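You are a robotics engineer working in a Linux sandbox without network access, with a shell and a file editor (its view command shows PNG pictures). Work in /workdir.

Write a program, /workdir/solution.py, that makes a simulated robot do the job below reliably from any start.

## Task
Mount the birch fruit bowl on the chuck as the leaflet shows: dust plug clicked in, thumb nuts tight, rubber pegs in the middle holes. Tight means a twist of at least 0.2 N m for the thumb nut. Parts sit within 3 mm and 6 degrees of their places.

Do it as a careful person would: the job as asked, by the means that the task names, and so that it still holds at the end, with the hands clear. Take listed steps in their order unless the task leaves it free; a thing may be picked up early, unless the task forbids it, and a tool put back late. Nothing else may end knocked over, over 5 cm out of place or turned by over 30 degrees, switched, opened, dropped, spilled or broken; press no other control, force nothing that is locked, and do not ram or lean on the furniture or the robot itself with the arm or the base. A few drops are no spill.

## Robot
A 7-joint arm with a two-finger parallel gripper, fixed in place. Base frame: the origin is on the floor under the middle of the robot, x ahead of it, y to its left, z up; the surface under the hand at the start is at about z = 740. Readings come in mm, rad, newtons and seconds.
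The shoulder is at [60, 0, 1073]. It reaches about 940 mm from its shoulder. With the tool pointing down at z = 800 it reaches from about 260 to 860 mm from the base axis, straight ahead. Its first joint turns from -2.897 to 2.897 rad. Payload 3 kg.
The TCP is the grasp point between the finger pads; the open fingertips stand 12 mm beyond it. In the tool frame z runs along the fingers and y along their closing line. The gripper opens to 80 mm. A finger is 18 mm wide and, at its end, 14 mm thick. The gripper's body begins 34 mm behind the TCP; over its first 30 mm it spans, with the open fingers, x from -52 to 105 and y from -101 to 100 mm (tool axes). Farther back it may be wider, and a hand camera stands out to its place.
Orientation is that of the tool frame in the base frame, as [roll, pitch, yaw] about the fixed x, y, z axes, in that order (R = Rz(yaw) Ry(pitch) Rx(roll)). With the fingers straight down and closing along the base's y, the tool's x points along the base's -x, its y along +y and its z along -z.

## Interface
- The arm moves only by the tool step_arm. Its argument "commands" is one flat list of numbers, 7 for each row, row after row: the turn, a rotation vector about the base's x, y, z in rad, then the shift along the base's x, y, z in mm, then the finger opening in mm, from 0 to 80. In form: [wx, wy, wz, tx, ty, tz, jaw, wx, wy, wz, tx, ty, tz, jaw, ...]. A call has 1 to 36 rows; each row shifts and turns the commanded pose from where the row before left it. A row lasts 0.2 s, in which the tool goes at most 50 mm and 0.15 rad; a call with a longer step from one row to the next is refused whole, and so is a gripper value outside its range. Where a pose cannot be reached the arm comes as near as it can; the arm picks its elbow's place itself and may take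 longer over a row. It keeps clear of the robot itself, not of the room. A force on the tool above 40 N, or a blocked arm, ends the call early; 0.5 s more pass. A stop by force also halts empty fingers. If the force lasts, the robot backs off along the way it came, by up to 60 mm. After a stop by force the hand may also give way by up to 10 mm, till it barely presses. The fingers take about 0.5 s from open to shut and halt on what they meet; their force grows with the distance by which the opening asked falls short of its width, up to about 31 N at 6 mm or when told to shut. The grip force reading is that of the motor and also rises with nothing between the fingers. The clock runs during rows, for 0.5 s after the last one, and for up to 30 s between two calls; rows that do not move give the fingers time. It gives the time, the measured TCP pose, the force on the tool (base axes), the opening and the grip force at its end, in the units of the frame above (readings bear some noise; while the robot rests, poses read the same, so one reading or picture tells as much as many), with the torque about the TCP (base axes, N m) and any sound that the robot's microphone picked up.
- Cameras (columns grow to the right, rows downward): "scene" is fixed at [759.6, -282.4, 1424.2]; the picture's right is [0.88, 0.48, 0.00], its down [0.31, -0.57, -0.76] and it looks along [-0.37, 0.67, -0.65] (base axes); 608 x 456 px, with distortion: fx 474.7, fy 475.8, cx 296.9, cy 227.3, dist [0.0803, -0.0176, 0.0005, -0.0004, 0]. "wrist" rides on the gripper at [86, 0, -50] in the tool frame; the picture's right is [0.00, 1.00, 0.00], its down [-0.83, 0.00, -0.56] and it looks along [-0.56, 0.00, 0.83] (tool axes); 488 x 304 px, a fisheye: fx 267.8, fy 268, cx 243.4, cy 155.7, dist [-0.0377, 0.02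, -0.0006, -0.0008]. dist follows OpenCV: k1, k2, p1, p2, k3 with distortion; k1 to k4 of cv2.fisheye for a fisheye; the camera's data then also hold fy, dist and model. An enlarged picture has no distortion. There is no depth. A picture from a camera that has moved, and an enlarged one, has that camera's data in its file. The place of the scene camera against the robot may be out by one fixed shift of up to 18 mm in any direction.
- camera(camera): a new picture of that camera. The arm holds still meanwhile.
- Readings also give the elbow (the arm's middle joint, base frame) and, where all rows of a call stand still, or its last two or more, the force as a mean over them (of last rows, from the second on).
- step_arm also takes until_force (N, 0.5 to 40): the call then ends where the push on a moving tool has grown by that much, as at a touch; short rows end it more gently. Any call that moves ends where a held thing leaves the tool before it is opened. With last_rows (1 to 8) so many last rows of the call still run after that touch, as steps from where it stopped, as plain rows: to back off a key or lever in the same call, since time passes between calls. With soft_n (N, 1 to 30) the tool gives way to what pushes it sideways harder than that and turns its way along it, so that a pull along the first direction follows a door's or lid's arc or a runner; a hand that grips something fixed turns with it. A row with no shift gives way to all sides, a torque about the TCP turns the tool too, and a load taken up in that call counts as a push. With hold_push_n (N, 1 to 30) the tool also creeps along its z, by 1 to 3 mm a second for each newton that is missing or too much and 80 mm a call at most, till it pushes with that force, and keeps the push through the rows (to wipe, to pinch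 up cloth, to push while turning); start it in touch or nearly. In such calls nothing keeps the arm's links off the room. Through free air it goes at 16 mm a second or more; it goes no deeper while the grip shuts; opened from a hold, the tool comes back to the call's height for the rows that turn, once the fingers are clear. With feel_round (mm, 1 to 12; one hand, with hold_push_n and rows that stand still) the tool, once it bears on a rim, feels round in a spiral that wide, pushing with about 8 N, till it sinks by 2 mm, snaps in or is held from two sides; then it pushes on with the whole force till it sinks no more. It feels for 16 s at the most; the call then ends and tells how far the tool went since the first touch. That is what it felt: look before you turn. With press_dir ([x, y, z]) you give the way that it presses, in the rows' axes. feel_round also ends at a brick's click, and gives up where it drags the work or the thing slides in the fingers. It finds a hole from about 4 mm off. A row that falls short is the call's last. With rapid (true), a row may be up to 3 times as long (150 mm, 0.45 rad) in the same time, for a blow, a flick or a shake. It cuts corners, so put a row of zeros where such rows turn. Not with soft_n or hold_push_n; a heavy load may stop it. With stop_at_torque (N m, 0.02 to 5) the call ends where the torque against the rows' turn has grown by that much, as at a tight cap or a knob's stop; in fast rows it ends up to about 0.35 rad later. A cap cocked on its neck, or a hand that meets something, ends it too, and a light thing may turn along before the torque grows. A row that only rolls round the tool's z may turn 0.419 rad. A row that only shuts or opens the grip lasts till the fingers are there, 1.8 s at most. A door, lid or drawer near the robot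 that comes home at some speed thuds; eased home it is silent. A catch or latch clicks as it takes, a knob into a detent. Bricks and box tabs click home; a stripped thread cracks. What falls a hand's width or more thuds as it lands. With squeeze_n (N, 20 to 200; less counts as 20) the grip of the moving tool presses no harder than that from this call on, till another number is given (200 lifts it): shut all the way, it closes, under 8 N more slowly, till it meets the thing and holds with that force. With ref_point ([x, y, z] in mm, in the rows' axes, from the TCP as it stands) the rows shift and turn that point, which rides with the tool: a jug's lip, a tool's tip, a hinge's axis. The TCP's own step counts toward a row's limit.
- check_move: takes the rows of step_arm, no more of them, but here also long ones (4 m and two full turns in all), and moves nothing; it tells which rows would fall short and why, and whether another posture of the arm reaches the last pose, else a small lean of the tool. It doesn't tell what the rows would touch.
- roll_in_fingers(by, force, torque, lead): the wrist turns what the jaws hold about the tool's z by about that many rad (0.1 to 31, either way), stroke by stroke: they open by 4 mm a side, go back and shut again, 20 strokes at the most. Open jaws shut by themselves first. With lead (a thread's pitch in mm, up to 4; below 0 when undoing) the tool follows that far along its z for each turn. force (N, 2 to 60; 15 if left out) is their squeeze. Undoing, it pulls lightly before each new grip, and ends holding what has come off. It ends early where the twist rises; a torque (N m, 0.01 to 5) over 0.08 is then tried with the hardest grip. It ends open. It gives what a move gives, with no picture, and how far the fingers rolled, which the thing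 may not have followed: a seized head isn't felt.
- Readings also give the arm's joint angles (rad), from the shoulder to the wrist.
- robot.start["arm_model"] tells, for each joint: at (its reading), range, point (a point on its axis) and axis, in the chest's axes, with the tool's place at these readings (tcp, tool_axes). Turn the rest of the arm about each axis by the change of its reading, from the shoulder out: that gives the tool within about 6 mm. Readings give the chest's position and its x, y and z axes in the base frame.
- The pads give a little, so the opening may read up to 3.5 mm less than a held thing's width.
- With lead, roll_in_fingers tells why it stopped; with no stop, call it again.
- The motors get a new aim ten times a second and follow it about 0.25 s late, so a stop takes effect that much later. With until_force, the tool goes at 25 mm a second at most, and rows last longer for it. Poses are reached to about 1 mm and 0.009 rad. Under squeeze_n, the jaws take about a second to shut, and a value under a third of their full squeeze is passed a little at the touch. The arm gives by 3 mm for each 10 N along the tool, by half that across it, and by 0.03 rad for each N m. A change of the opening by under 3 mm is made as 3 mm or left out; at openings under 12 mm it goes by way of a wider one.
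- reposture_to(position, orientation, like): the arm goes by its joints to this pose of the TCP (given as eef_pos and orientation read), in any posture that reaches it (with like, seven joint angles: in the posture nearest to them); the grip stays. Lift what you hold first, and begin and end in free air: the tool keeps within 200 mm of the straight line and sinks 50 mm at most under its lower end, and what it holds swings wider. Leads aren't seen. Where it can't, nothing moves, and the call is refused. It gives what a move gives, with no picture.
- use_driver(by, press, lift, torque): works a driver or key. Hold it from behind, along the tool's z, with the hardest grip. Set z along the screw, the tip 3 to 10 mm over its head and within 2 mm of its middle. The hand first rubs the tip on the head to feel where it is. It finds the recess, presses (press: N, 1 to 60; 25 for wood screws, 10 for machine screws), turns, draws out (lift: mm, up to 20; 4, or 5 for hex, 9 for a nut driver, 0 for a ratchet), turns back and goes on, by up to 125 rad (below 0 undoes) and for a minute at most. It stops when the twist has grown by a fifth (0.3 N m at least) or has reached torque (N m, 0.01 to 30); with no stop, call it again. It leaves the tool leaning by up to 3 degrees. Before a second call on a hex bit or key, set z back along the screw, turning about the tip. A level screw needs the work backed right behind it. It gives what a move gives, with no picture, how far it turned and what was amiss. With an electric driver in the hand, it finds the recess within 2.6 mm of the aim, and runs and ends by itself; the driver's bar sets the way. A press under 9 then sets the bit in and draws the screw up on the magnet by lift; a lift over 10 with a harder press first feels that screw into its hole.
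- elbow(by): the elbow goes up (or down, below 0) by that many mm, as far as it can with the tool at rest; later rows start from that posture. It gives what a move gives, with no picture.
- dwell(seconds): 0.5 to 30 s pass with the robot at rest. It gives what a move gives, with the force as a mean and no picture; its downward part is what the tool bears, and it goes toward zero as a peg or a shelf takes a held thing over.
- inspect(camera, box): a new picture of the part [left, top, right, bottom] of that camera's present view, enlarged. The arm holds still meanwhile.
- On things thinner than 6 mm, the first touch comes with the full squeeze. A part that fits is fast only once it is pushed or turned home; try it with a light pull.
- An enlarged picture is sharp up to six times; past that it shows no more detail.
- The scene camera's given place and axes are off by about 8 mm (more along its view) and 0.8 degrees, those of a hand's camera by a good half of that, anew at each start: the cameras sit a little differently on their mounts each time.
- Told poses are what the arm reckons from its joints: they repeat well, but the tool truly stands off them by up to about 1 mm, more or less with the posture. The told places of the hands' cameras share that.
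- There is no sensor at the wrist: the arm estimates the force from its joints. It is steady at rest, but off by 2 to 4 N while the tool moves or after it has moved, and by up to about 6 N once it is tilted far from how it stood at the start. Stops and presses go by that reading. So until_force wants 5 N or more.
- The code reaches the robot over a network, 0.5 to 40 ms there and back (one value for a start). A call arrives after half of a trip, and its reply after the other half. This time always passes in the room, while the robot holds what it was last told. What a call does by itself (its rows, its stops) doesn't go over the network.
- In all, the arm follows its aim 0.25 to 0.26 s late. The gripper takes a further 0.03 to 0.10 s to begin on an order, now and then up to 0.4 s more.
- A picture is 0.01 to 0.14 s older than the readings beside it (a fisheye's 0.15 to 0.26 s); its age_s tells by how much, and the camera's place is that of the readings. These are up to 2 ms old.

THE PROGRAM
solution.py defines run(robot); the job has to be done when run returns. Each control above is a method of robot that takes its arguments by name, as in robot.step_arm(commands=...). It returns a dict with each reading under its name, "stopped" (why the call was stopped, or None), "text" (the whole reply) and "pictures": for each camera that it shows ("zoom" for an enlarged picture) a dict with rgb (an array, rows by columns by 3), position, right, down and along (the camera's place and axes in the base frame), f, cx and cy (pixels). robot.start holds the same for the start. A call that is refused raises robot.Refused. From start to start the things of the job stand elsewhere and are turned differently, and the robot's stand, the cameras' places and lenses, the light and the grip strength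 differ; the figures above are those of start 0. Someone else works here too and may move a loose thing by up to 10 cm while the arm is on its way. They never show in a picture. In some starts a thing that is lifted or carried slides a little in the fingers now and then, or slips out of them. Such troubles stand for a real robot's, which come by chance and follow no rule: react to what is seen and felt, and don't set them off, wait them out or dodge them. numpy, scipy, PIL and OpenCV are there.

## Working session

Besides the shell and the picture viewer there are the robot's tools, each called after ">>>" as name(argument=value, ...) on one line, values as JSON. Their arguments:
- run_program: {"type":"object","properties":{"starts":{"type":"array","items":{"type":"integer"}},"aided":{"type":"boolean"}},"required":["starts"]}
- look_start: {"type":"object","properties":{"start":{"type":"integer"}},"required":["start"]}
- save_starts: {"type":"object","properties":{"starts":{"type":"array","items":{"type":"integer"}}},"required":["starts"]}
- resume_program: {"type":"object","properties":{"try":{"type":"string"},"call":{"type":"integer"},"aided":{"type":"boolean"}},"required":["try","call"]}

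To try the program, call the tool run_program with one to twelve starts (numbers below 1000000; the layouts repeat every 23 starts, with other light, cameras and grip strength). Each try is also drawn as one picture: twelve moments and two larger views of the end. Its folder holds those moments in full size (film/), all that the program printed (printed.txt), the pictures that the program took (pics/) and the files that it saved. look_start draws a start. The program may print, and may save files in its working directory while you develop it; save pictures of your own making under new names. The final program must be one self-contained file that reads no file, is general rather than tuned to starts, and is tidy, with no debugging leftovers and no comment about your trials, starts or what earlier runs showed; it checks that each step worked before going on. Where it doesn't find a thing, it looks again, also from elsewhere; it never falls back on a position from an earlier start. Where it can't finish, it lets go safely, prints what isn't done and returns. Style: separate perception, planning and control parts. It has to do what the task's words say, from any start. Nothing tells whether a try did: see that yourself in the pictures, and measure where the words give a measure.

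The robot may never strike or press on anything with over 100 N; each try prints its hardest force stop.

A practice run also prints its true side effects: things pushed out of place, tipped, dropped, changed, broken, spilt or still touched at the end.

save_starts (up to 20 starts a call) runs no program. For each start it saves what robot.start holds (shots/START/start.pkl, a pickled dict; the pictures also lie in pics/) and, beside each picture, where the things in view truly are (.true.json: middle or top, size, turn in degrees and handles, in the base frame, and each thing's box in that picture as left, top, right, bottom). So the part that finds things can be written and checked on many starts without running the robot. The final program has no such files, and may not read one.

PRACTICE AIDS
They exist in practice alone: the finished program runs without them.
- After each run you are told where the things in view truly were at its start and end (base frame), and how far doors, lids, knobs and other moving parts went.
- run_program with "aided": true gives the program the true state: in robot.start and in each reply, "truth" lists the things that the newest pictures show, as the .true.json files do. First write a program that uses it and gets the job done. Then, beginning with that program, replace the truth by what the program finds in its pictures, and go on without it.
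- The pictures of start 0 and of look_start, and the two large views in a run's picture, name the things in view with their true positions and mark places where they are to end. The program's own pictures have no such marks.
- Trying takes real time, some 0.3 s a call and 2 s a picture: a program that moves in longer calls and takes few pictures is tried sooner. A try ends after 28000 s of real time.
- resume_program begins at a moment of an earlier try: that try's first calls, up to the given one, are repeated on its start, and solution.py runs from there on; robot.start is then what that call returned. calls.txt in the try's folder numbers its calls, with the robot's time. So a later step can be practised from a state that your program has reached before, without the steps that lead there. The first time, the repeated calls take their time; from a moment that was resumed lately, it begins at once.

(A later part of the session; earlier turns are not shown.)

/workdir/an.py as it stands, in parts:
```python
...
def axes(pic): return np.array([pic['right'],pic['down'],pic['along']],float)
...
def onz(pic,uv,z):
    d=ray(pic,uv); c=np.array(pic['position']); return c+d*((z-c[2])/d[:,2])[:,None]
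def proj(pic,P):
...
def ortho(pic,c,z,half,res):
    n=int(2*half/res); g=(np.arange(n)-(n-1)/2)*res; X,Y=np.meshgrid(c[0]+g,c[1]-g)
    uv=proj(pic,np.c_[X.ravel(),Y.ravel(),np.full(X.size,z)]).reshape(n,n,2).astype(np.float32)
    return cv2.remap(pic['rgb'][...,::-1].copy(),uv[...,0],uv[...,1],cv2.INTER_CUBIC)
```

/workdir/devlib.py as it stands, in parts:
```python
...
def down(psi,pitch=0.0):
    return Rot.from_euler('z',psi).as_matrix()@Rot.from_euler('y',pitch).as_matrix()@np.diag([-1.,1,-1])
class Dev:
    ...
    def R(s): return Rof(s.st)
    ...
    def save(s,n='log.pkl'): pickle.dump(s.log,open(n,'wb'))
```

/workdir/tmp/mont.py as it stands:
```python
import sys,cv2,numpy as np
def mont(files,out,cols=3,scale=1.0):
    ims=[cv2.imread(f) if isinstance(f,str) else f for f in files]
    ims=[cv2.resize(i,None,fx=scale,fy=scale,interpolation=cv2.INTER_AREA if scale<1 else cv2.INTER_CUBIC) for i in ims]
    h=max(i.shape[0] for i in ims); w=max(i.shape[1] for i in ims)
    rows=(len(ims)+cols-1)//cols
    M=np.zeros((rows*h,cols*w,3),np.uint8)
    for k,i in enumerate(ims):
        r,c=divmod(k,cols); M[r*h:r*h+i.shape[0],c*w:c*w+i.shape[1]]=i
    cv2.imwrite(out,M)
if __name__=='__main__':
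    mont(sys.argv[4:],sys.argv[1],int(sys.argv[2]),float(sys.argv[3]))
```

```bash
cd /workdir; cat > geo1.py <<'E'
from an import *
from scipy.optimize import least_squares
from scipy.spatial.transform import Rotation as Rot
from scipy.ndimage import map_coordinates, gaussian_filter
L=pickle.load(open('runs/005_start0/log.pkl','rb'))
def corr(pic,m):
    A=axes(pic); q=dict(pic); A2=Rot.from_rotvec(m[:3]).as_matrix()@A
    q['right'],q['down'],q['along']=A2; q['position']=np.array(pic['position'])+A.T@m[3:6]; return q
def holes(g):
    rs,rd,r1,r2,r3,a=g
    return np.array([[rs,0],[rd,0]]+[[r*np.cos(s*a),r*np.sin(s*a)] for s in(1,-1) for r in (r1,r2,r3)])
def place(x,P):
    return P@Rot.from_euler('z',x[3]).as_matrix().T+x[:3]
V=[l['pic'] for l in L if l['tag']=='plate']
def blob(pic,P):
    # dark blob centre near P, in the plane
    im=ortho(pic,P,P[2],12,0.1).astype(np.float32).mean(2); im=gaussian_filter(im,1.5)
    k=np.hypot(*np.mgrid[-45:46,-45:46]); K=(k<33)/np.sum(k<33)-((k>37)&(k<45))/np.sum((k>37)&(k<45))
    r=cv2.filter2D(im,-1,K.astype(np.float32)); r[:40]=r[-40:]=0; r[:,:40]=r[:,-40:]=0
    i,j=np.unravel_index(r.argmin(),r.shape); c=np.array([j,i],float)
    a=np.linspace(0,2*np.pi,48,endpoint=False); d=np.c_[np.cos(a),np.sin(a)]; rr=np.arange(26,46,.25)
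    for _ in range(2):
        pts=c+d[:,None]*rr[None,:,None]; pr=map_coordinates(im,[pts[...,1],pts[...,0]],order=1); gr=np.gradient(pr,axis=1); e=c+d*rr[gr.argmax(1)][:,None]
        s=least_squares(lambda x:np.linalg.norm(e-x[:2],axis=1)-x[2],[*c,35],loss='soft_l1',f_scale=.5); c=s.x[:2]
    Q=np.array([P[0]+(c[0]-119.5)*.1,P[1]-(c[1]-119.5)*.1,P[2]])
    return proj(pic,Q)[0],s.x[2]*.2,np.median(abs(s.fun))*.1,-r.min()
yaw=np.radians(142); x=np.array([0,0,748,yaw,34,78,90,105,119,np.pi/8,0,0,0,0,0,0.])
x[:2]=np.array([241,454])-34*np.array([np.cos(yaw),np.sin(yaw)])
for it in range(4):
    H=place(x,np.c_[holes(x[4:10]),np.zeros(8)]); obs=[]
    for v,pic in enumerate(V):
        q=corr(pic,x[10:])
        for k in range(8):
            uv,dia,err,sc=blob(q,H[k])
            if err<.1 and sc>20: obs.append((v,k,uv,dia))
    def res(x):
        H=place(x,np.c_[holes(x[4:10]),np.zeros(8)]); C=[corr(p,x[10:]) for p in V]
        return np.concatenate([onz(C[v],uv,x[2])[0,:2]-H[k,:2] for v,k,uv,_ in obs]+[[(x[2]-748)*3]])
    s=least_squares(res,x,loss='soft_l1',f_scale=.3,x_scale=[1,1,1,.01,1,1,1,1,1,.01,.01,.01,.01,1,1,1]); x=s.x
    print(len(obs),x.round(4),np.sqrt(np.mean(s.fun**2)))
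r=s.fun[:-1].reshape(-1,2)
for v in range(len(V)): 
    m=[i for i,o in enumerate(obs) if o[0]==v]; print(v,len(m),r[m].mean(0).round(2),r[m].std(0).round(2))
print([round(np.median([o[3] for o in obs if o[1]==k]),2) for k in range(8)])
np.save('tmp/x_plate.npy',x)
E
python3 geo1.py
```

```text
57 [ 2.693929e+02  4.344671e+02  7.480030e+02  2.481100e+00  3.773290e+01
  8.066370e+01  8.822270e+01  1.032875e+02  1.171510e+02  3.932000e-01
 -1.400000e-02  2.000000e-04  1.800000e-03  3.159000e+00  8.061000e-01
  6.984400e+00] 1.823462230005825
61 [ 2.690509e+02  4.337829e+02  7.480346e+02  2.470500e+00  3.776640e+01
  8.085900e+01  8.849730e+01  1.035427e+02  1.175333e+02  3.937000e-01
 -1.360000e-02  3.000000e-04 -8.900000e-03  3.206600e+00  7.469000e-01
  6.159600e+00] 0.09712723293632079
58 [ 2.690874e+02  4.337099e+02  7.480333e+02  2.470100e+00  3.787370e+01
  8.094710e+01  8.855640e+01  1.035925e+02  1.175783e+02  3.933000e-01
 -1.370000e-02  4.000000e-04 -9.100000e-03  3.221800e+00  7.746000e-01
  6.277600e+00] 0.0992071133651109
58 [ 2.690893e+02  4.337512e+02  7.480370e+02  2.470400e+00  3.779570e+01
  8.092040e+01  8.856140e+01  1.036170e+02  1.176266e+02  3.936000e-01
 -1.360000e-02  4.000000e-04 -9.000000e-03  3.229300e+00  7.602000e-01
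  5.953500e+00] 0.10125395830850528
0 6 [0.03 0.16] [0.06 0.05]
1 6 [ 0.01 -0.02] [0.05 0.1 ]
2 5 [0.03 0.03] [0.03 0.08]
3 2 [ 0.17 -0.05] [0.01 0.08]
4 8 [-0.   -0.02] [0.04 0.04]
5 5 [-0.02 -0.13] [0.08 0.08]
6 4 [-0.13  0.15] [0.16 0.09]
7 6 [ 0.05 -0.08] [0.07 0.06]
8 4 [0.04 0.12] [0.05 0.03]
9 5 [-0.08 -0.04] [0.06 0.04]
10 7 [-0.04 -0.05] [0.06 0.03]
[np.float64(6.5), np.float64(6.24), np.float64(6.27), np.float64(6.32), np.float64(6.22), np.float64(6.25), np.float64(6.24), np.float64(6.27)]
```

```bash
cd /workdir; cat >> an.py <<'E'
from scipy.spatial.transform import Rotation as Rot
def corr(pic,m):
    A=axes(pic); q=dict(pic); A2=Rot.from_rotvec(m[:3]).as_matrix()@A
    q['right'],q['down'],q['along']=A2; q['position']=np.array(pic['position'])+A.T@m[3:6]; return q
def orthoR(pic,c,z,yaw,xr,yr,res,grid=10):
    xs=np.arange(xr[0],xr[1],res); ys=np.arange(yr[1],yr[0],-res); X,Y=np.meshgrid(xs,ys)
    P=np.c_[c[0]+X.ravel()*np.cos(yaw)-Y.ravel()*np.sin(yaw),c[1]+X.ravel()*np.sin(yaw)+Y.ravel()*np.cos(yaw),np.full(X.size,z)]
    uv=proj(pic,P).reshape(len(ys),len(xs),2).astype(np.float32)
    im=cv2.remap(pic['rgb'][...,::-1].copy(),uv[...,0],uv[...,1],cv2.INTER_CUBIC)
    if grid:
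        for x in np.arange(np.ceil(xr[0]/grid)*grid,xr[1],grid):
            for y in np.arange(np.ceil(yr[0]/grid)*grid,yr[1],grid):
                cv2.circle(im,(int(round((x-xr[0])/res)),int(round((yr[1]-y)/res))),1 if x and y else 2,(0,0,255),-1)
    return im
E
python3 - <<'E'
import sys; sys.path.insert(0,'tmp')
from mont import mont
from an import *
x=np.load('tmp/x_plate.npy'); m=x[10:]
L=pickle.load(open('runs/005_start0/log.pkl','rb'))
V=[corr(l['pic'],m) for l in L if l['tag']=='plate']; C=[corr(l['pic'],m) for l in L if l['tag']=='chuck']
mont([orthoR(V[4],x[:2],748,x[3],(0,140),(-95,95),.2),orthoR(V[4],x[:2],761,x[3],(0,140),(-95,95),.2)],'tmp/a.png',2,1)
mont([orthoR(C[k],(426,452),822,0,(-100,100),(-100,100),.22) for k in (7,4)],'tmp/b.png',2,1)
E
```

```text
(no output)
```

View /workdir/tmp/a.png

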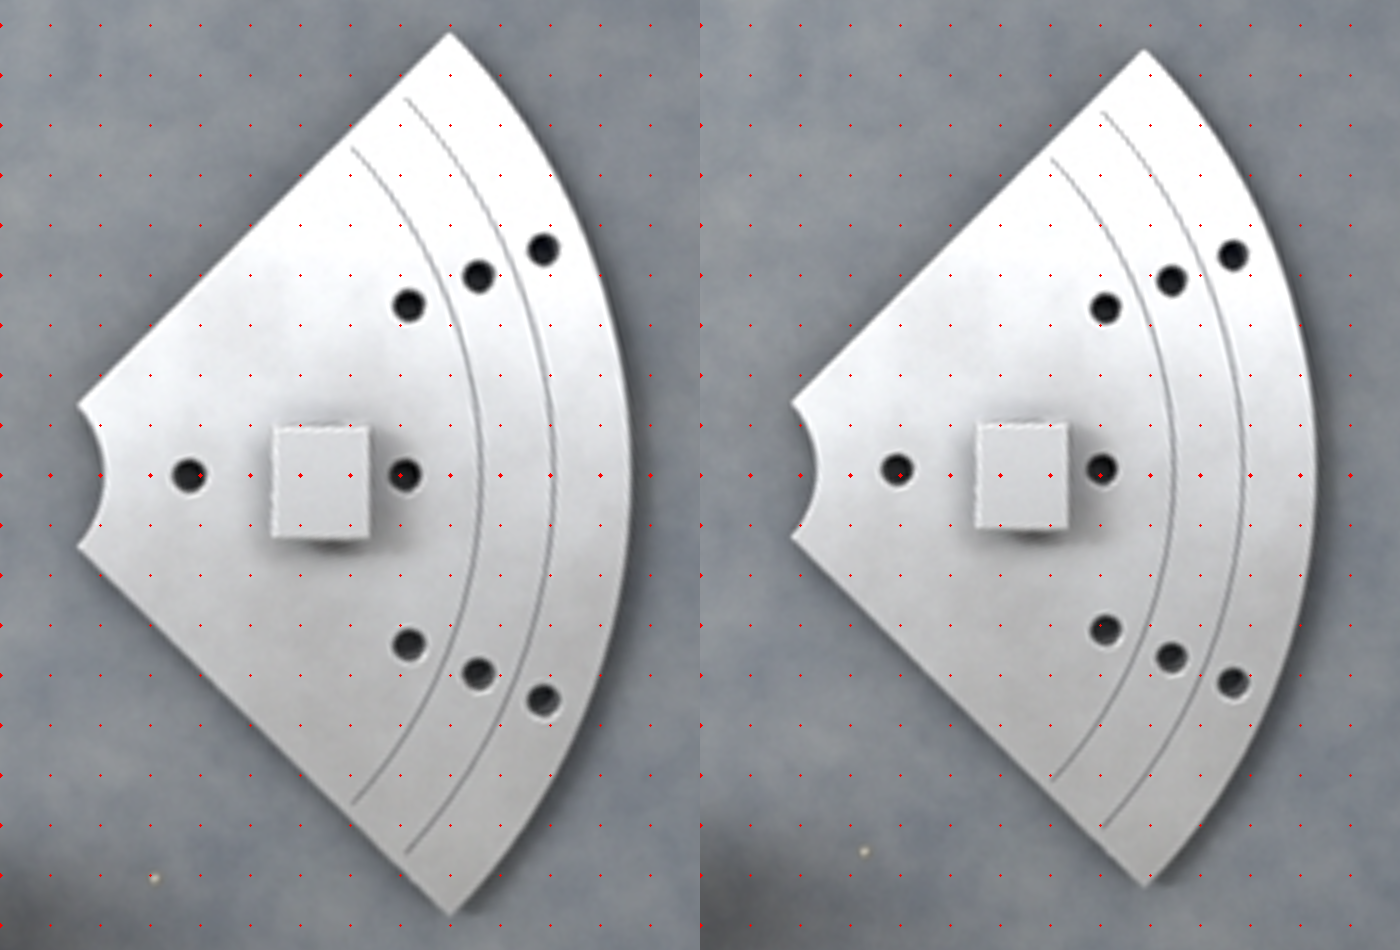

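View /workdir/tmp/b.png

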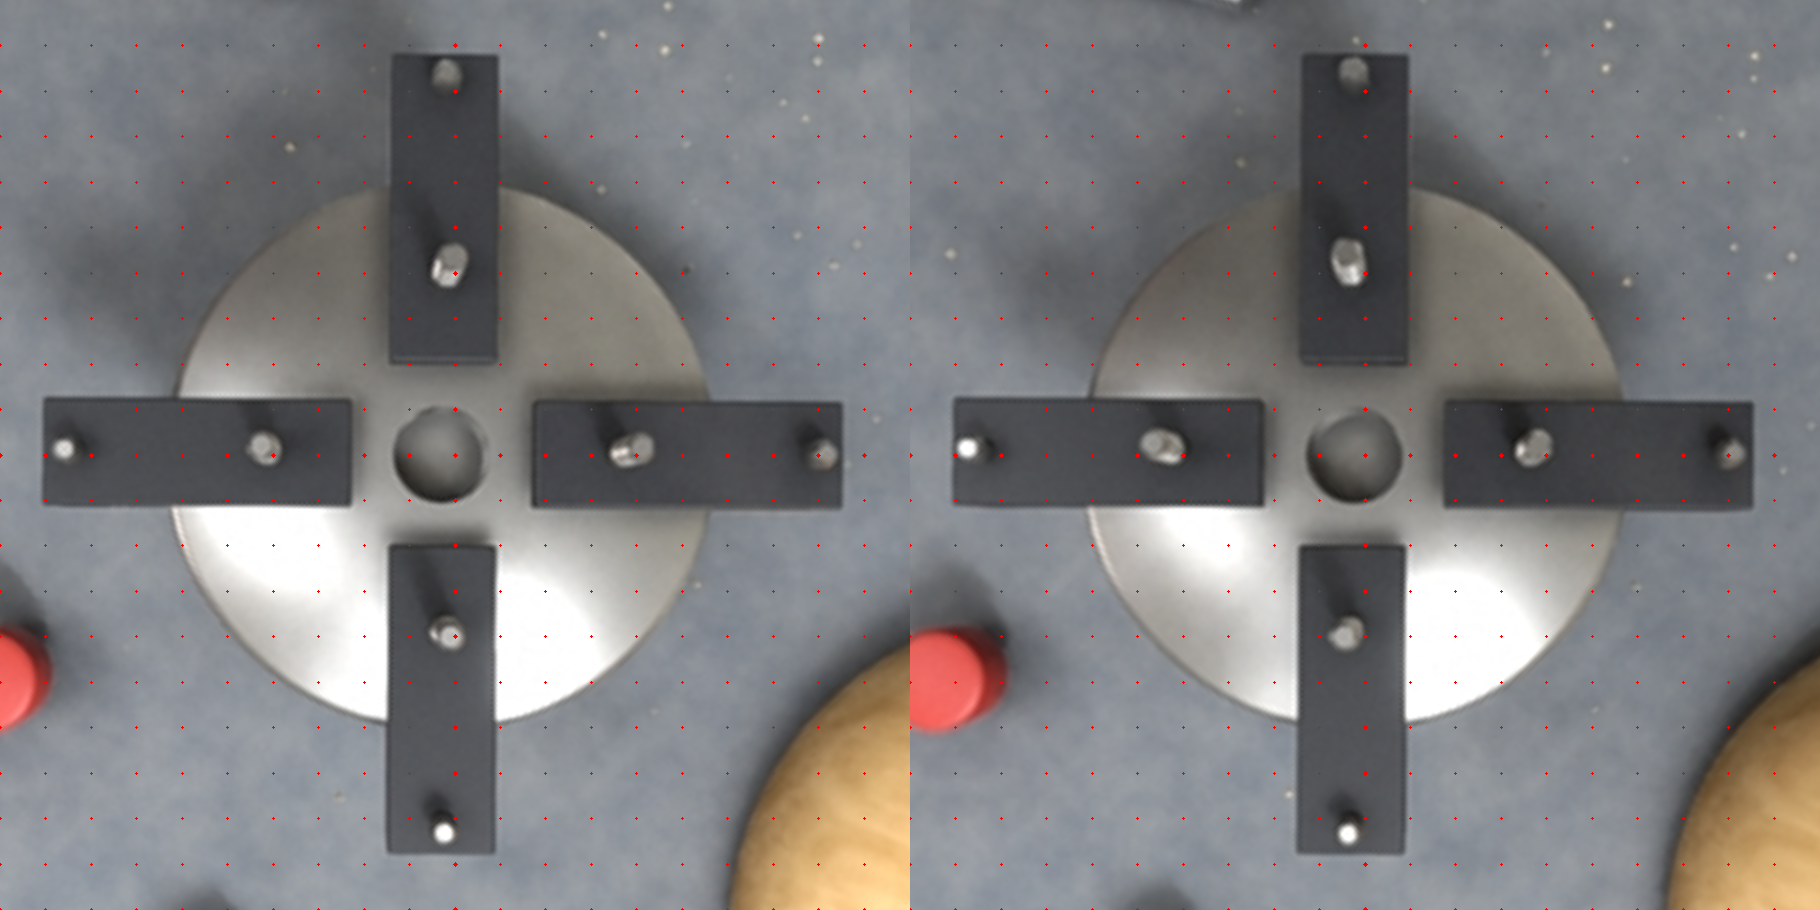

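```bash
cd /workdir; mkdir -p src
cat > src/10_base.py <<'E'
# ============================================================================
# Geometry
# ============================================================================

UP = np.array([0.0, 0.0, 1.0])
FINGERS_DOWN = np.diag([-1.0, 1.0, -1.0])


def wrap(angle, period=2 * np.pi):
    return (angle + period / 2) % period - period / 2


def unit(vector):
    return vector / np.maximum(np.linalg.norm(vector, axis=-1, keepdims=True), 1e-9)


def turn(rotvec):
    return Rotation.from_rotvec(rotvec).as_matrix()


def polar(radius, angle, z=0.0):
    radius, angle, z = np.broadcast_arrays(radius, angle, z)
    return np.stack([radius * np.cos(angle), radius * np.sin(angle), z], axis=-1).astype(float)


def bearing(vector):
    return float(np.arctan2(vector[1], vector[0]))


def apart(a, b):
    """Level distance between points."""
    return np.linalg.norm((np.asarray(a) - np.asarray(b))[..., :2], axis=-1)


class Pose:
    """A rigid placement: position p in mm and rotation matrix R."""

    def __init__(self, p=(0.0, 0.0, 0.0), R=np.eye(3)):
        self.p, self.R = np.array(p, float), np.array(R, float)

    @classmethod
    def level(cls, p, yaw=0.0):
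        return cls(p, turn(UP * yaw))

    @classmethod
    def tool(cls, p, heading, pitch=0.0):
        """Fingers down, the camera looking along heading; pitch tips its view downward."""
        return cls(p, turn(UP * heading) @ turn([0.0, pitch, 0.0]) @ FINGERS_DOWN)

    def __matmul__(self, other):
        return Pose(self.p + self.R @ other.p, self.R @ other.R)

    def __call__(self, points):
        return np.asarray(points, float) @ self.R.T + self.p

    def inverse(self):
        return Pose(-self.R.T @ self.p, self.R.T)

    def moved(self, shift, rotvec=(0.0, 0.0, 0.0)):
        """Shifted, and turned about its own origin, both in the outer axes."""
        return Pose(self.p + shift, turn(rotvec) @ self.R)

    def raised(self, height):
        return Pose(self.p + UP * height, self.R)

    def turn_to(self, other):
        return Rotation.from_matrix(other.R @ self.R.T).as_rotvec()

    @property
    def yaw(self):
        return bearing(self.R[:, 0])

    @property
    def heading(self):
        return wrap(bearing(self.R[:, 1]) - np.pi / 2)

    @property
    def lean(self):
        return float(np.arccos(np.clip(self.R[2, 2], -1.0, 1.0)))

E
cat > src/30_view.py <<'E'
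# ============================================================================
# Perception: pictures and outline fitting
# ============================================================================

class View:
    """A picture together with the place and lens of its camera."""

    def __init__(self, picture, mount=Pose()):
        self.rgb = np.asarray(picture["rgb"], np.float32)
        axes = np.column_stack([picture["right"], picture["down"], picture["along"]])
        self.told = Pose(picture["position"], Rotation.from_matrix(axes).as_matrix())
        self.camera = self.told @ mount
        self.focal = np.array([picture["f"], picture.get("fy", picture["f"])], float)
        self.centre = np.array([picture["cx"], picture["cy"]], float)
        self.model = picture.get("model")
        self.dist = np.array(picture.get("dist", ()), float)
        self.signals = {}

    def remounted(self, mount):
        view = copy.copy(self)
        view.camera = self.told @ mount
        return view

    def _fisheye_gain(self, angle):
        return np.polyval([*self.dist[::-1], 1.0], angle ** 2)

    def project(self, points):
        local = (np.asarray(points, float) - self.camera.p) @ self.camera.R
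        if self.model == "fisheye":
            angle = np.arctan2(np.linalg.norm(local[..., :2], axis=-1, keepdims=True), local[..., 2:])
            angle = np.minimum(angle, 1.6)
            flat = unit(local[..., :2]) * angle * self._fisheye_gain(angle)
        else:
            flat = local[..., :2] / np.maximum(local[..., 2:], 1e-3)
            if self.model is not None:
                k1, k2, p1, p2, k3 = self.dist
                x, y = flat[..., 0], flat[..., 1]
                r2 = np.minimum(x * x + y * y, 1.2)
                gain = 1 + r2 * (k1 + r2 * (k2 + r2 * k3))
                flat = np.stack([x * gain + 2 * p1 * x * y + p2 * (r2 + 2 * x * x),
                                 y * gain + 2 * p2 * x * y + p1 * (r2 + 2 * y * y)], axis=-1)
        return np.clip(flat * self.focal + self.centre, -1e4, 1e4)

    def sees(self, pixels, margin=2.0):
        size = np.array(self.rgb.shape[1::-1])
        return np.all((pixels >= margin) & (pixels <= size - 1 - margin), axis=-1)

    def mm_per_pixel(self, points):
        offset = np.asarray(points, float) - self.camera.p
        if self.model == "fisheye":
            return np.linalg.norm(offset, axis=-1) / self.focal[0]
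        return np.maximum(offset @ self.camera.R[:, 2], 1.0) / self.focal[0]

    def signal(self, weights):
        """A slightly smoothed mix of the colour channels."""
        if weights not in self.signals:
            self.signals[weights] = cv2.GaussianBlur(self.rgb @ np.float32(weights), (0, 0), 0.8)
        return self.signals[weights]

    def sample(self, image, pixels):
        pixels = np.asarray(pixels, np.float32)
        grid = pixels if pixels.ndim == 3 else pixels[None]
        values = cv2.remap(image, grid[..., 0], grid[..., 1], cv2.INTER_LINEAR,
                           borderMode=cv2.BORDER_REPLICATE)
        return values if pixels.ndim == 3 else values[0]


class Shape:
    """What a part looks like: a union of convex solids, and level rims.

    The part stands out from its surroundings in the colour mix `signal`. Of
    the solids' outline only the stretch between the heights `span` is used.
    Each rim is a closed, anticlockwise loop of points with a sign: +1 if the
    signal is higher inside it, -1 if it is lower.
    """

    def __init__(self, signal, solids=(), rims=(), span=(-np.inf, np.inf), spacing=1.0):
        self.signal, self.solids, self.rims = signal, solids, rims
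        self.span, self.spacing = span, spacing

    def hulls(self, view, pose):
        return [cv2.convexHull(view.project(pose(solid)).astype(np.float32)) for solid in self.solids]

    def outline(self, view, pose):
        """Points of the part's visible edges, and the picture direction in which the signal falls."""
        points, normals = [np.zeros((0, 3))], [np.zeros((0, 2))]
        hulls = self.hulls(view, pose)
        for index, solid in enumerate(self.solids):
            order = cv2.convexHull(view.project(pose(solid)).astype(np.float32), returnPoints=False)
            loop, normal = self._along(view, pose, solid[order.ravel()])
            keep = (loop[:, 2] >= self.span[0]) & (loop[:, 2] <= self.span[1])
            keep &= ~covered(view.project(pose(loop)) + normal, hulls[:index] + hulls[index + 1:])
            points.append(loop[keep])
            normals.append(normal[keep])
        for rim, sign in self.rims:
            loop, normal = self._along(view, pose, rim)
            keep = ~covered(view.project(pose(loop)), [] if self.span[0] < np.inf else hulls)
            points.append(loop[keep])
            normals.append(sign * normal[keep])
        return np.concatenate(points), np.concatenate(normals)

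    def _along(self, view, pose, corners):
        """Evenly spaced points of a closed loop, with outward normals in the picture."""
        ring = np.vstack([corners, corners[:1]])
        length = np.r_[0.0, np.cumsum(np.linalg.norm(np.diff(ring, axis=0), axis=1))]
        marks = np.arange(self.spacing / 2, length[-1], self.spacing)

        def at(distance):
            return np.column_stack([np.interp(distance % length[-1], length, axis) for axis in ring.T])

        tangent = unit(view.project(pose(at(marks + 0.3))) - view.project(pose(at(marks - 0.3))))
        area = cv2.contourArea(view.project(pose(corners)).astype(np.float32), True)
        return at(marks), np.sign(area) * np.column_stack([tangent[:, 1], -tangent[:, 0]])


def covered(pixels, hulls):
    """Which pixels lie inside any of the convex polygons."""
    hidden = np.zeros(len(pixels), bool)
    for hull in hulls:
        corners = hull.reshape(-1, 2)
        sides = np.roll(corners, -1, axis=0) - corners
        offset = pixels[:, None] - corners
        cross = sides[:, 0] * offset[..., 1] - sides[:, 1] * offset[..., 0]
        hidden |= np.all(cross >= 0, axis=1) | np.all(cross <= 0, axis=1)
    return hidden


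class Edges:
    """Where the edges of a shape are found in one view, searched for `reach` mm about a pose."""

    def __init__(self, view, shape, pose, reach, blockers=()):
        points, normals = shape.outline(view, pose)
        pixels = view.project(pose(points))
        hulls = [cv2.convexHull(view.project(solid).astype(np.float32)) for solid in blockers]
        usable = view.sees(pixels, 4.0) & ~covered(pixels, hulls)
        self.view, self.shown = view, float(usable.sum()) / max(len(usable), 1)
        self.expected = int(usable.sum())
        points, normals, pixels = points[usable], normals[usable], pixels[usable]
        scale = view.mm_per_pixel(pose(points))
        found, offset = np.zeros(len(points), bool), np.zeros(len(points))
        if len(points):
            found, offset = self._steepest(view.signal(shape.signal), pixels, normals,
                                           max(reach / np.median(scale), 2.0))
        self.points, self.normals, self.scale = points[found], normals[found], scale[found]
        self.pixels = (pixels + offset[:, None] * normals)[found]

    def _steepest(self, image, pixels, normals, reach):
        steps = np.arange(-np.ceil(reach) - 1.5, np.ceil(reach) + 1.6, 0.5)
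        along = np.column_stack([-normals[:, 1], normals[:, 0]])
        line = pixels[:, None] + steps[None, :, None] * normals[:, None]
        profile = np.mean([self.view.sample(image, line + side * along[:, None]) for side in (-1, 0, 1)], axis=0)
        fall = profile[:, :-2] - profile[:, 2:]
        peak = (fall[:, 1:-1] >= fall[:, :-2]) & (fall[:, 1:-1] > fall[:, 2:])
        merit = np.where(peak, fall[:, 1:-1], 0.0) * (1 - 0.4 * (steps[2:-2] / steps[-1]) ** 2)
        best, rows = merit.argmax(axis=1), np.arange(len(pixels))
        left, top, right = (fall[rows, best + k] for k in range(3))
        nudge = 0.25 * (left - right) / np.minimum(left - 2 * top + right, -1e-6)
        return merit[rows, best] > FAINTEST_EDGE, steps[best + 2] + np.clip(nudge, -0.25, 0.25)

    def misfit(self, pose, view=None):
        """Distance in mm between each edge found and the shape's edge at this pose."""
        pixels = (view or self.view).project(pose(self.points))
        return np.sum((pixels - self.pixels) * self.normals, axis=1) * self.scale

    def support(self, pose):
        """The share of the edges in view that lie where this pose has them."""
        close = np.abs(self.misfit(pose)) < np.maximum(0.35, 0.9 * self.scale)
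        return float(close.sum()) / max(self.expected, 12)


def robust_solve(misfit, spread, tolerance, start=None):
    """Gauss-Newton that discounts outliers; `spread` is each parameter's likely size."""
    spread = np.asarray(spread, float)
    x = np.zeros(len(spread)) if start is None else np.array(start, float)
    for _ in range(6):
        residual = misfit(x)
        slopes = np.column_stack([(misfit(x + 1e-3 * step) - residual) * 1e3 for step in np.diag(spread)])
        weight = 1 / (tolerance ** 2 + residual ** 2) * tolerance ** 2 / (tolerance ** 2 + residual ** 2) / 4
        normal = slopes.T @ (slopes * weight[:, None]) + np.eye(len(x))
        change = -np.linalg.solve(normal, slopes.T @ (weight * residual) + x / spread)
        x += change * spread
        if np.abs(slopes @ change).max(initial=0.0) < 0.01:
            break
    return x


Fit = collections.namedtuple("Fit", "pose support shown")


def fit_shape(view, shape, guess, spread, reach, blockers=()):
    """Refines a pose. `spread` gives the likely shift along and turn about the guess's x, y and z."""
    spread = np.asarray(spread, float)
    free = np.flatnonzero(spread)

    def placed(x):
        change = np.zeros(6)
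        change[free] = x
        return guess @ Pose(change[:3], turn(change[3:]))

    x = np.zeros(len(free))
    for width in [*np.geomspace(max(reach, 0.8), 0.8, 2 + int(reach > 1.5) + int(reach > 4) * 2), 0.6]:
        edges = Edges(view, shape, placed(x), width, blockers)
        if len(edges.points) < 8:
            return Fit(guess, 0.0, edges.shown)
        tolerance = max(0.4 * width, 0.5 * np.median(edges.scale))
        x = robust_solve(lambda x: edges.misfit(placed(x)), spread[free], tolerance, x)
    return Fit(placed(x), edges.support(placed(x)), edges.shown)

E
cat > src/00_head.py <<'E'
"""Mounts the fruit bowl in the chuck's button jaws, in the order of the leaflet."""

import collections
import copy
import itertools

import cv2
import numpy as np
from scipy.spatial.transform import Rotation

FAINTEST_EDGE = 2.5

E
cat > build.sh <<'E'
#!/bin/bash
cd /workdir; first=1; : > prog.py
for f in src/*.py; do [ $first = 1 ] || echo >> prog.py; first=0; cat $f >> prog.py; done
python3 - <<'P'
s=open('/workdir/prog.py').read().rstrip()+'\n'; open('/workdir/prog.py','w').write(s)
P
python3 -c "import prog"
E
chmod +x build.sh; ./build.sh
cat > geo2.py <<'E'
from prog import *
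import pickle
from scipy.optimize import least_squares
L=pickle.load(open('runs/005_start0/log.pkl','rb'))
m=np.load('tmp/x_plate.npy')[10:]
mount=Pose(m[3:],turn(m[:3]).T)
print('plate mount',mount.p,Rotation.from_matrix(mount.R).as_rotvec())
def box(x,y,z): return np.array(list(itertools.product(x,y,z)),float)
def chuck(r0,r1,w): return Shape((-1/3,-1/3,-1/3),[Pose.level((0,0,0),k*np.pi/2)(box((r0,r1),(-w,w),(-4,0))) for k in range(4)],span=(-0.01,1),spacing=1.5)
V=[View(l['pic'],mount) for l in L if l['tag']=='chuck']
S=chuck(20.3,87.8,11.7); g=Pose.level((423.2,452.5,822),-0.005)
E=[]
for v in V:
    f=fit_shape(v,S,g,[5,5,0,0,0,.1],3); print(f.pose.p.round(2),round(f.pose.yaw,4),round(f.support,2)); E.append(Edges(v,S,f.pose,1))
def res(x,fixm=False):
    P=Pose.level(x[:3],x[3]); M=Pose(x[4:7],turn(x[7:10])); out=[]
    for e in E:
        p=e.points.copy(); k=np.round(np.arctan2(p[:,1],p[:,0])/(np.pi/2)); c,s=np.cos(k*np.pi/2),np.sin(k*np.pi/2)
        a=p[:,0]*c+p[:,1]*s; b=-p[:,0]*s+p[:,1]*c
        a=x[10]+(a-20.3)/(87.8-20.3)*(x[11]-x[10]); b=b*x[12]/11.7
        q=np.c_[a*c-b*s,a*s+b*c,p[:,2]]
        out.append(np.sum((e.view.remounted(M).project(P(q))-e.pixels)*e.normals,1)*e.scale)
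    return np.concatenate(out+[[(x[2]-822)*zw]])
for zw in (0,30):
    x0=np.r_[423.2,452.5,822,0,mount.p,Rotation.from_matrix(mount.R).as_rotvec(),20.3,87.8,11.7]
    s=least_squares(res,x0,loss='cauchy',f_scale=.15,x_scale=[1,1,1,.01,1,1,1,.01,.01,.01,1,1,1]); print(s.x.round(4),np.median(abs(s.fun)))
np.save('tmp/x_chuck.npy',s.x)
E
python3 geo2.py
```

```text
plate mount [3.22925199 0.76022152 5.95345612] [ 0.01358787 -0.00037345  0.00904072]
[423.66 452.62 822.  ] -0.0071 0.77
[423.17 452.34 822.  ] -0.0054 0.98
[423.15 452.42 822.  ] -0.0065 0.92
[423.45 452.51 822.  ] -0.0076 0.84
[423.11 452.59 822.  ] -0.0055 0.99
[423.29 452.8  822.  ] -0.007 0.96
[423.22 452.44 822.  ] -0.0071 0.89
[423.6  452.61 822.  ] -0.0056 0.98
[423.61 452.48 822.  ] -0.0048 0.96
[423.09 452.82 822.  ] -0.0024 0.82
[423.16 452.49 822.  ] -0.0052 0.98
[ 4.233331e+02  4.525834e+02  8.208965e+02 -0.000000e+00  2.629300e+00
 -9.959000e-01  5.071500e+00  6.700000e-03  2.400000e-03  3.700000e-03
  2.031130e+01  8.885770e+01  1.206770e+01] 0.13404909988048205
[ 4.233332e+02  4.525833e+02  8.208990e+02  0.000000e+00  2.629800e+00
 -9.926000e-01  5.071900e+00  6.700000e-03  2.400000e-03  3.700000e-03
  2.031110e+01  8.885670e+01  1.206750e+01] 0.13413503989362208
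```

```bash
cd /workdir; cat > geo3.py <<'E'
from prog import *
import pickle
np.set_printoptions(suppress=True,linewidth=200)
L=pickle.load(open('runs/005_start0/log.pkl','rb'))+[l for l in pickle.load(open('runs/004_start0/log.pkl','rb')) if 'model' not in l['pic']]
xp=np.load('tmp/x_plate.npy'); m=xp[10:]
mount=Pose(m[3:],turn(m[:3]).T)
def box(x,y,z): return np.array(list(itertools.product(x,y,z)),float)
def circle(r,z,c=(0,0),n=48): return polar(r,np.arange(n)*2*np.pi/n,z)+[c[0],c[1],0]
def chuck(d): return Shape((-1/3,-1/3,-1/3),[Pose.level((0,0,0),k*np.pi/2)(box(d[:2],(-d[2],d[2]),(-4,0))) for k in range(4)],span=(-0.01,1),spacing=1.5)
def holes(g): return np.array([[g[0],0],[g[1],0]]+[[r*np.cos(s*np.pi/8),r*np.sin(s*np.pi/8)] for s in(1,-1) for r in g[2:5]])
def plate(g): return Shape((1/3,1/3,1/3),rims=[(circle(g[5],0,h),-1) for h in holes(g)],spacing=.7)
d0=np.array([20.3,87.8,11.7]); g0=np.array([37.8,80.9,88.56,103.6,117.6,3.3])
PC=Pose.level((423.2,452.5,822),-0.005); PP=Pose.level((xp[0],xp[1],748),xp[3])
for it in range(2):
    EC=[];EP=[]
    for l in L:
        v=View(l['pic'],mount)
        if l['tag']=='chuck': f=fit_shape(v,chuck(d0),PC,[5,5,0,0,0,.1],2); EC.append(Edges(v,chuck(d0),f.pose,.8))
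        if l['tag']=='plate':
            bl=[PP(box((55,74),(-11,11),(0,13)))]
            f=fit_shape(v,plate(g0),PP,[5,5,0,0,0,.1],1,bl); EP.append(Edges(v,plate(g0),f.pose,.8,bl))
    def res(x):
        M=mount@Pose(x[:3],turn(x[3:6])); C=PC@Pose.level((x[6],x[7],0),x[8]); P=PP@Pose.level((x[9],x[10],0),x[11]); d=d0+x[12:15]; g=g0+x[15:21]; out=[]
        for e in EC:
            p=e.points; k=np.round(np.arctan2(p[:,1],p[:,0])/(np.pi/2)); c,s=np.cos(k*np.pi/2),np.sin(k*np.pi/2)
            a=p[:,0]*c+p[:,1]*s; b=-p[:,0]*s+p[:,1]*c
            a=d[0]+(a-d0[0])/(d0[1]-d0[0])*(d[1]-d[0]); b=b*d[2]/d0[2]
            out.append(np.sum((e.view.remounted(M).project(C(np.c_[a*c-b*s,a*s+b*c,p[:,2]]))-e.pixels)*e.normals,1)*e.scale)
        for e in EP:
            H0,H=holes(g0),holes(g); k=np.linalg.norm(e.points[:,None,:2]-H0,axis=2).argmin(1)
            q=np.c_[H[k]+(e.points[:,:2]-H0[k])*g[5]/g0[5],e.points[:,2]]
            out.append(np.sum((e.view.remounted(M).project(P(q))-e.pixels)*e.normals,1)*e.scale)
        return np.concatenate(out)
    sp=[5]*3+[.02]*3+[5,5,.1]*2+[2]*9
    x=robust_solve(res,sp,.3); x=robust_solve(res,sp,.3,x)
    mount=mount@Pose(x[:3],turn(x[3:6])); PC=PC@Pose.level((x[6],x[7],0),x[8]); PP=PP@Pose.level((x[9],x[10],0),x[11]); 
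    print(np.median(abs(res(x))))
    d0=d0+x[12:15]; g0=g0+x[15:21]
    print(mount.p.round(2),Rotation.from_matrix(mount.R).as_rotvec().round(4),PC.p.round(2),PC.yaw,PP.p.round(2),np.degrees(PP.yaw),d0.round(2),g0.round(2))
pickle.dump((mount.p,mount.R,PC.p,PC.yaw),open('tmp/cal0.pkl','wb'))
E
python3 geo3.py
python3 - <<'E'
import sys; sys.path.insert(0,'tmp'); sys.path.insert(0,'/workdir')
from mont import mont
from prog import *
import pickle
p,R,cp,cy=pickle.load(open('/workdir/tmp/cal0.pkl','rb')); mount=Pose(p,R); PC=Pose.level(cp,cy)
L=pickle.load(open('/workdir/runs/004_start0/log.pkl','rb'))
def side(v,c,xr,zr,res,grid=5):
    # picture on the vertical plane through c, square to the line of sight
    d=unit((c-v.camera.p)*[1,1,0]); e=np.cross(d,UP)
    X,Z=np.meshgrid(np.arange(xr[0],xr[1],res),np.arange(zr[1],zr[0],-res))
    im=v.sample(v.rgb,v.project(c+X[...,None]*e+Z[...,None]*UP))[...,::-1].astype(np.uint8).copy()
    for x in np.arange(np.ceil(xr[0]/grid)*grid,xr[1],grid):
        for z in np.arange(np.ceil(zr[0]/grid)*grid,zr[1],grid): cv2.circle(im,(int(round((x-xr[0])/res)),int(round((zr[1]-z)/res))),1 if x and z else 2,(0,255,0),-1)
    return im
V=[View(l['pic'],mount) for l in L if l['tag']=='chuck' and 'model' not in l['pic']]
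ims=[side(V[0],PC([38,0,0]),(-12,12),(-8,28),.06),side(V[2],PC([0,-38,0]),(-12,12),(-8,28),.06),side(V[2],PC([81,0,0]),(-12,12),(-8,28),.06),side(V[1],PC([0,81,0]),(-12,12),(-8,28),.06)]
mont(ims,'/workdir/tmp/a.png',4)
E
```

```text
0.18301684858199407
[2.99 0.39 5.76] [0.0116 0.0006 0.0112] [423.33 452.52 822.  ] -0.008148021620211322 [269.23 433.42 748.  ] 141.4307684891055 [20.16 88.2  11.96] [ 38.06  81.33  88.83 103.9  117.95   2.96]
0.1259724343468748
[2.96 0.39 5.79] [0.0116 0.0007 0.011 ] [423.33 452.52 822.  ] -0.00788616171515103 [269.25 433.43 748.  ] 141.44373686604047 [20.16 88.18 11.96] [ 38.07  81.33  88.84 103.9  117.95   2.97]
```

View /workdir/tmp/a.png

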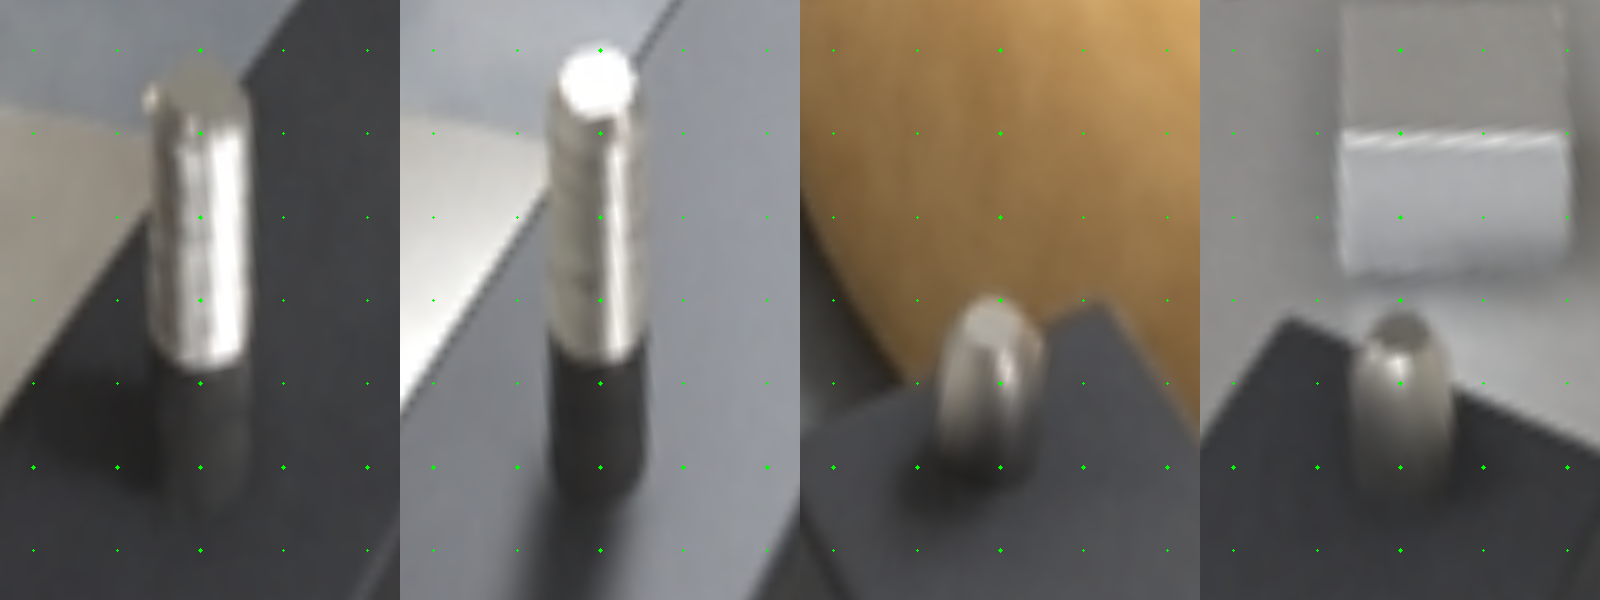

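```bash
cd /workdir; cat > src/60_arm.py <<'E'
# ============================================================================
# Control: the arm, its gripper and its cameras
# ============================================================================

class Arm:
    """Moves the tool by measured poses and keeps the latest readings."""

    def __init__(self, robot):
        self.robot = robot
        self.reading = robot.start
        self.opening = 80.0
        self.mount = Pose()
        self.at_rest = True

    @property
    def pose(self):
        return Pose(self.reading["eef_pos"], Rotation.from_euler("xyz", self.reading["orientation"]).as_matrix())

    @property
    def width(self):
        return self.reading["width"]

    @property
    def force(self):
        return np.array(self.reading.get("mean force", self.reading["contact_force"]), float)

    def run(self, steps, **options):
        """Runs rows of (turn, shift). Returns why they were stopped, or None."""
        rows = [[*map(float, step), float(self.opening)] for step in steps]
        for first in range(0, len(rows), 36):
            self.reading = self.robot.step_arm(commands=sum(rows[first:first + 36], []), **options)
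            self.at_rest = not np.any(np.array(rows[-1][:6]))
            if self.reading["stopped"]:
                break
        return self.reading["stopped"]

    def move(self, *goals, step=40.0, rest=1, **options):
        """Goes through the poses on straight lines, `step` mm a row."""
        poses = [self.pose]
        for goal in goals:
            poses += between(poses[-1], goal, step)
        steps = [np.r_[a.turn_to(b), b.p - a.p] for a, b in zip(poses, poses[1:])]
        return self.run(steps + [np.zeros(6)] * rest, **options)

    def settle(self, goal, within=0.15):
        """Takes out what a move has left over."""
        for _ in range(5):
            if np.linalg.norm(goal.p - self.pose.p) < within and np.linalg.norm(self.pose.turn_to(goal)) < 0.003:
                break
            if self.move(goal):
                break

    def shift(self, offset, step=40.0, rest=0, **options):
        count = max(1, int(np.ceil(np.linalg.norm(offset) / step)))
        return self.run([np.r_[0, 0, 0, np.asarray(offset, float) / count]] * count + [np.zeros(6)] * rest, **options)

    def wait(self, rows=2, **options):
        return self.run([np.zeros(6)] * rows, **options)

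    def grip(self, opening, **options):
        self.opening = opening
        self.wait(2, **options)

    def look(self, points=None):
        """A picture from the hand, enlarged to hold the points if any are given."""
        if not self.at_rest:
            self.wait(1)
        if points is None:
            return View(self.robot.camera(camera="wrist")["pictures"]["wrist"], self.mount)
        return View(self.robot.inspect(camera="wrist", box=self.box_round(points))["pictures"]["zoom"], self.mount)

    def box_round(self, points):
        view = self.preview()
        pixels, size = view.project(points), np.array(view.rgb.shape[1::-1])
        low, high = np.clip(pixels.min(axis=0), 0, size), np.clip(pixels.max(axis=0), 0, size)
        half = np.maximum(high - low, 60) / 2
        middle = np.clip((low + high) / 2, half, size - half)
        return [int(round(v)) for v in (*(middle - half), *(middle + half))]

    def preview(self):
        """The hand camera's present place and lens, without taking a picture."""
        view = View(self.robot.start["pictures"]["wrist"])
        view.camera = self.pose @ self.lens
        return view

    @property
    def lens(self):
        """The hand camera's pose in the tool frame."""
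        start = self.robot.start
        tool = Pose(start["eef_pos"], Rotation.from_euler("xyz", start["orientation"]).as_matrix())
        return tool.inverse() @ View(start["pictures"]["wrist"]).told @ self.mount

    def aimed_at(self, point, heading, distance, pitch=0.0):
        """The tool pose that has the point in the middle of the hand camera's picture."""
        pose = Pose.tool((0, 0, 0), heading, pitch)
        return Pose(np.asarray(point, float) - (pose @ self.lens)([0.0, 0.0, distance]), pose.R)

E
cat > src/50_plan.py <<'E'
# ============================================================================
# Planning
# ============================================================================

def wrist_angle(pose):
    """The tool's heading against its bearing from the base, on the branch that the wrist can reach."""
    return wrap(pose.heading - bearing(pose.p) - WRIST_MIDDLE) + WRIST_MIDDLE


def between(start, goal, step):
    """Poses along the straight line to the goal; the wrist turns the way round that its range allows."""
    swing = wrist_angle(goal) - wrist_angle(start) + wrap(bearing(goal.p) - bearing(start.p))
    tip = Rotation.from_matrix(turn(-UP * swing) @ goal.R @ start.R.T).as_rotvec()
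    count = int(max(1, np.ceil(np.linalg.norm(goal.p - start.p) / step),
                    np.ceil((abs(swing) + np.linalg.norm(tip)) / 0.14)))
    return [Pose(start.p + (goal.p - start.p) * t, turn(UP * swing * t) @ turn(tip * t) @ start.R)
            for t in np.arange(1, count + 1) / count]

E
echo "WRIST_MIDDLE = 0.9" >> src/00_head.py; ./build.sh
cat > dev.py <<'E'
import sys, pickle, numpy as np
sys.path.insert(0,'/workdir')
from prog import *
np.set_printoptions(suppress=True,linewidth=200,precision=2)
STD=('t','eef_pos','orientation','contact_force','wrist_torque','width','grip_force','joint angles','stopped','text','truth','pictures','elbow','chest position','chest axes','arm_model',"joints allow a turn about the tool's z of")
class Spy:
    def __init__(s,robot,verbose=True):
        s.r=robot; s.start=robot.start; s.Refused=robot.Refused; s.log=[]; s.tag=''; s.last=robot.start; s.n=0; s.f=open('trace.txt','w'); s.truth=robot.start.get('truth')
    def __getattr__(s,name):
        def call(**k):
            r=getattr(s.r,name)(**k); s.n+=1
            if 'truth' in r: s.truth=r['truth']
            if 'eef_pos' in r:
                s.last=r
                o={a:b for a,b in k.items() if a!='commands'}
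                if 'commands' in k:
                    c=np.reshape(k['commands'],(-1,7)); o=f"{len(c)}r d={c[:,3:6].sum(0).round(1).tolist()} j={c[-1,6]:.0f} {o or ''}"
                ex=[l for l in r['text'].split('\n') if l.split(':')[0] not in STD]
                print(s.n,name,o,'-> t',r['t'],r['eef_pos'],r['orientation'],'F',r['contact_force'],'T',r['wrist_torque'],'w',r['width'],r['grip_force'],'q7',r['joint angles'][6],ex or '',file=s.f,flush=True)
            else: print(s.n,name,k if name!='check_move' else r['text'],file=s.f,flush=True)
            for n,p in r.get('pictures',{}).items():
                s.log.append(dict(n=s.n,tag=s.tag,pic=p,cam=k.get('camera'),st={a:s.last[a] for a in STD[:8]},truth=r.get('truth')))
            return r
        return call
    def note(s,*a): print('#',*a,file=s.f,flush=True)
    def save(s): pickle.dump(s.log,open('log.pkl','wb'))
def cal0():
    p,R,cp,cy=pickle.load(open('/workdir/tmp/cal0.pkl','rb')); return Pose(p,R),Pose.level(cp,cy)
def cube(c,h): return np.array(c,float)+np.array(list(itertools.product((-h,h),repeat=3)))
def side(v,c,xr,zr,res,grid=5):
    c=np.array(c,float); d=unit((c-v.camera.p)*[1,1,0]); e=np.cross(d,UP)
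    X,Z=np.meshgrid(np.arange(xr[0],xr[1],res),np.arange(zr[1],zr[0],-res))
    im=v.sample(v.rgb,v.project(c+X[...,None]*e+Z[...,None]*UP))[...,::-1].astype(np.uint8).copy()
    for x in np.arange(np.ceil(xr[0]/grid)*grid,xr[1],grid):
        for z in np.arange(np.ceil(zr[0]/grid)*grid,zr[1],grid): cv2.circle(im,(int(round((x-xr[0])/res)),int(round((zr[1]-z)/res))),1 if x and z else 2,(0,255,0),-1)
    return im
def bgr(l): return np.ascontiguousarray((l['pic']['rgb'] if isinstance(l,dict) else l.rgb)[...,::-1]).astype(np.uint8)
sys.path.insert(0,'/workdir/tmp')
from mont import mont
E
cat > solution.py <<'E'
import sys; sys.path.insert(0,'/workdir')
from dev import *
def run(robot):
    s=Spy(robot); a=Arm(s); a.mount,C=cal0(); rad=np.radians
    try:
        s.tag='hand'
        for h in (30,120,210,-60):
            a.move(Pose.tool((560,150,1000),rad(h)),rest=2)
            v=View(robot.start['pictures']['scene']); u=v.project(a.pose([0,0,-60])); s.inspect(camera='scene',box=[int(u[0]-130),int(u[1]-130),int(u[0]+130),int(u[1]+130)])
        for name,P,h,dist,hs in (('nut',(405,209,752),16,170,(-20,-80)),('peg',(676,95,765),16,170,(20,80)),('bowl',(607,319,772),80,330,(30,)),('plug',(306,394,753),18,170,(-30,))):
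            s.tag=name
            for hd in hs:
                g=a.aimed_at(P,rad(hd),dist,-0.45)
                a.move(a.pose.raised(960-a.pose.p[2]),g.raised(960-g.p[2])); a.move(g,step=20,until_force=10,rest=2); a.look(cube(P,h))
        a.move(a.pose.raised(960-a.pose.p[2]))
        g=Pose.tool(C([0,0,70]),rad(45)); a.move(g.raised(60),g); s.note('goal',g.p)
        for k in range(4): a.move(g)
        for d in ((.2,0,0),(.2,0,0),(.2,0,0),(-.2,0,0),(-.2,0,0),(-.2,0,0),(0,.5,0),(0,-.5,0),(0,0,-10),(0,0,-10),(0,0,10)): a.shift(d,rest=1)
        a.wait(10); a.wait(10)
    finally: s.save()
E
```

```text
(no output)
```

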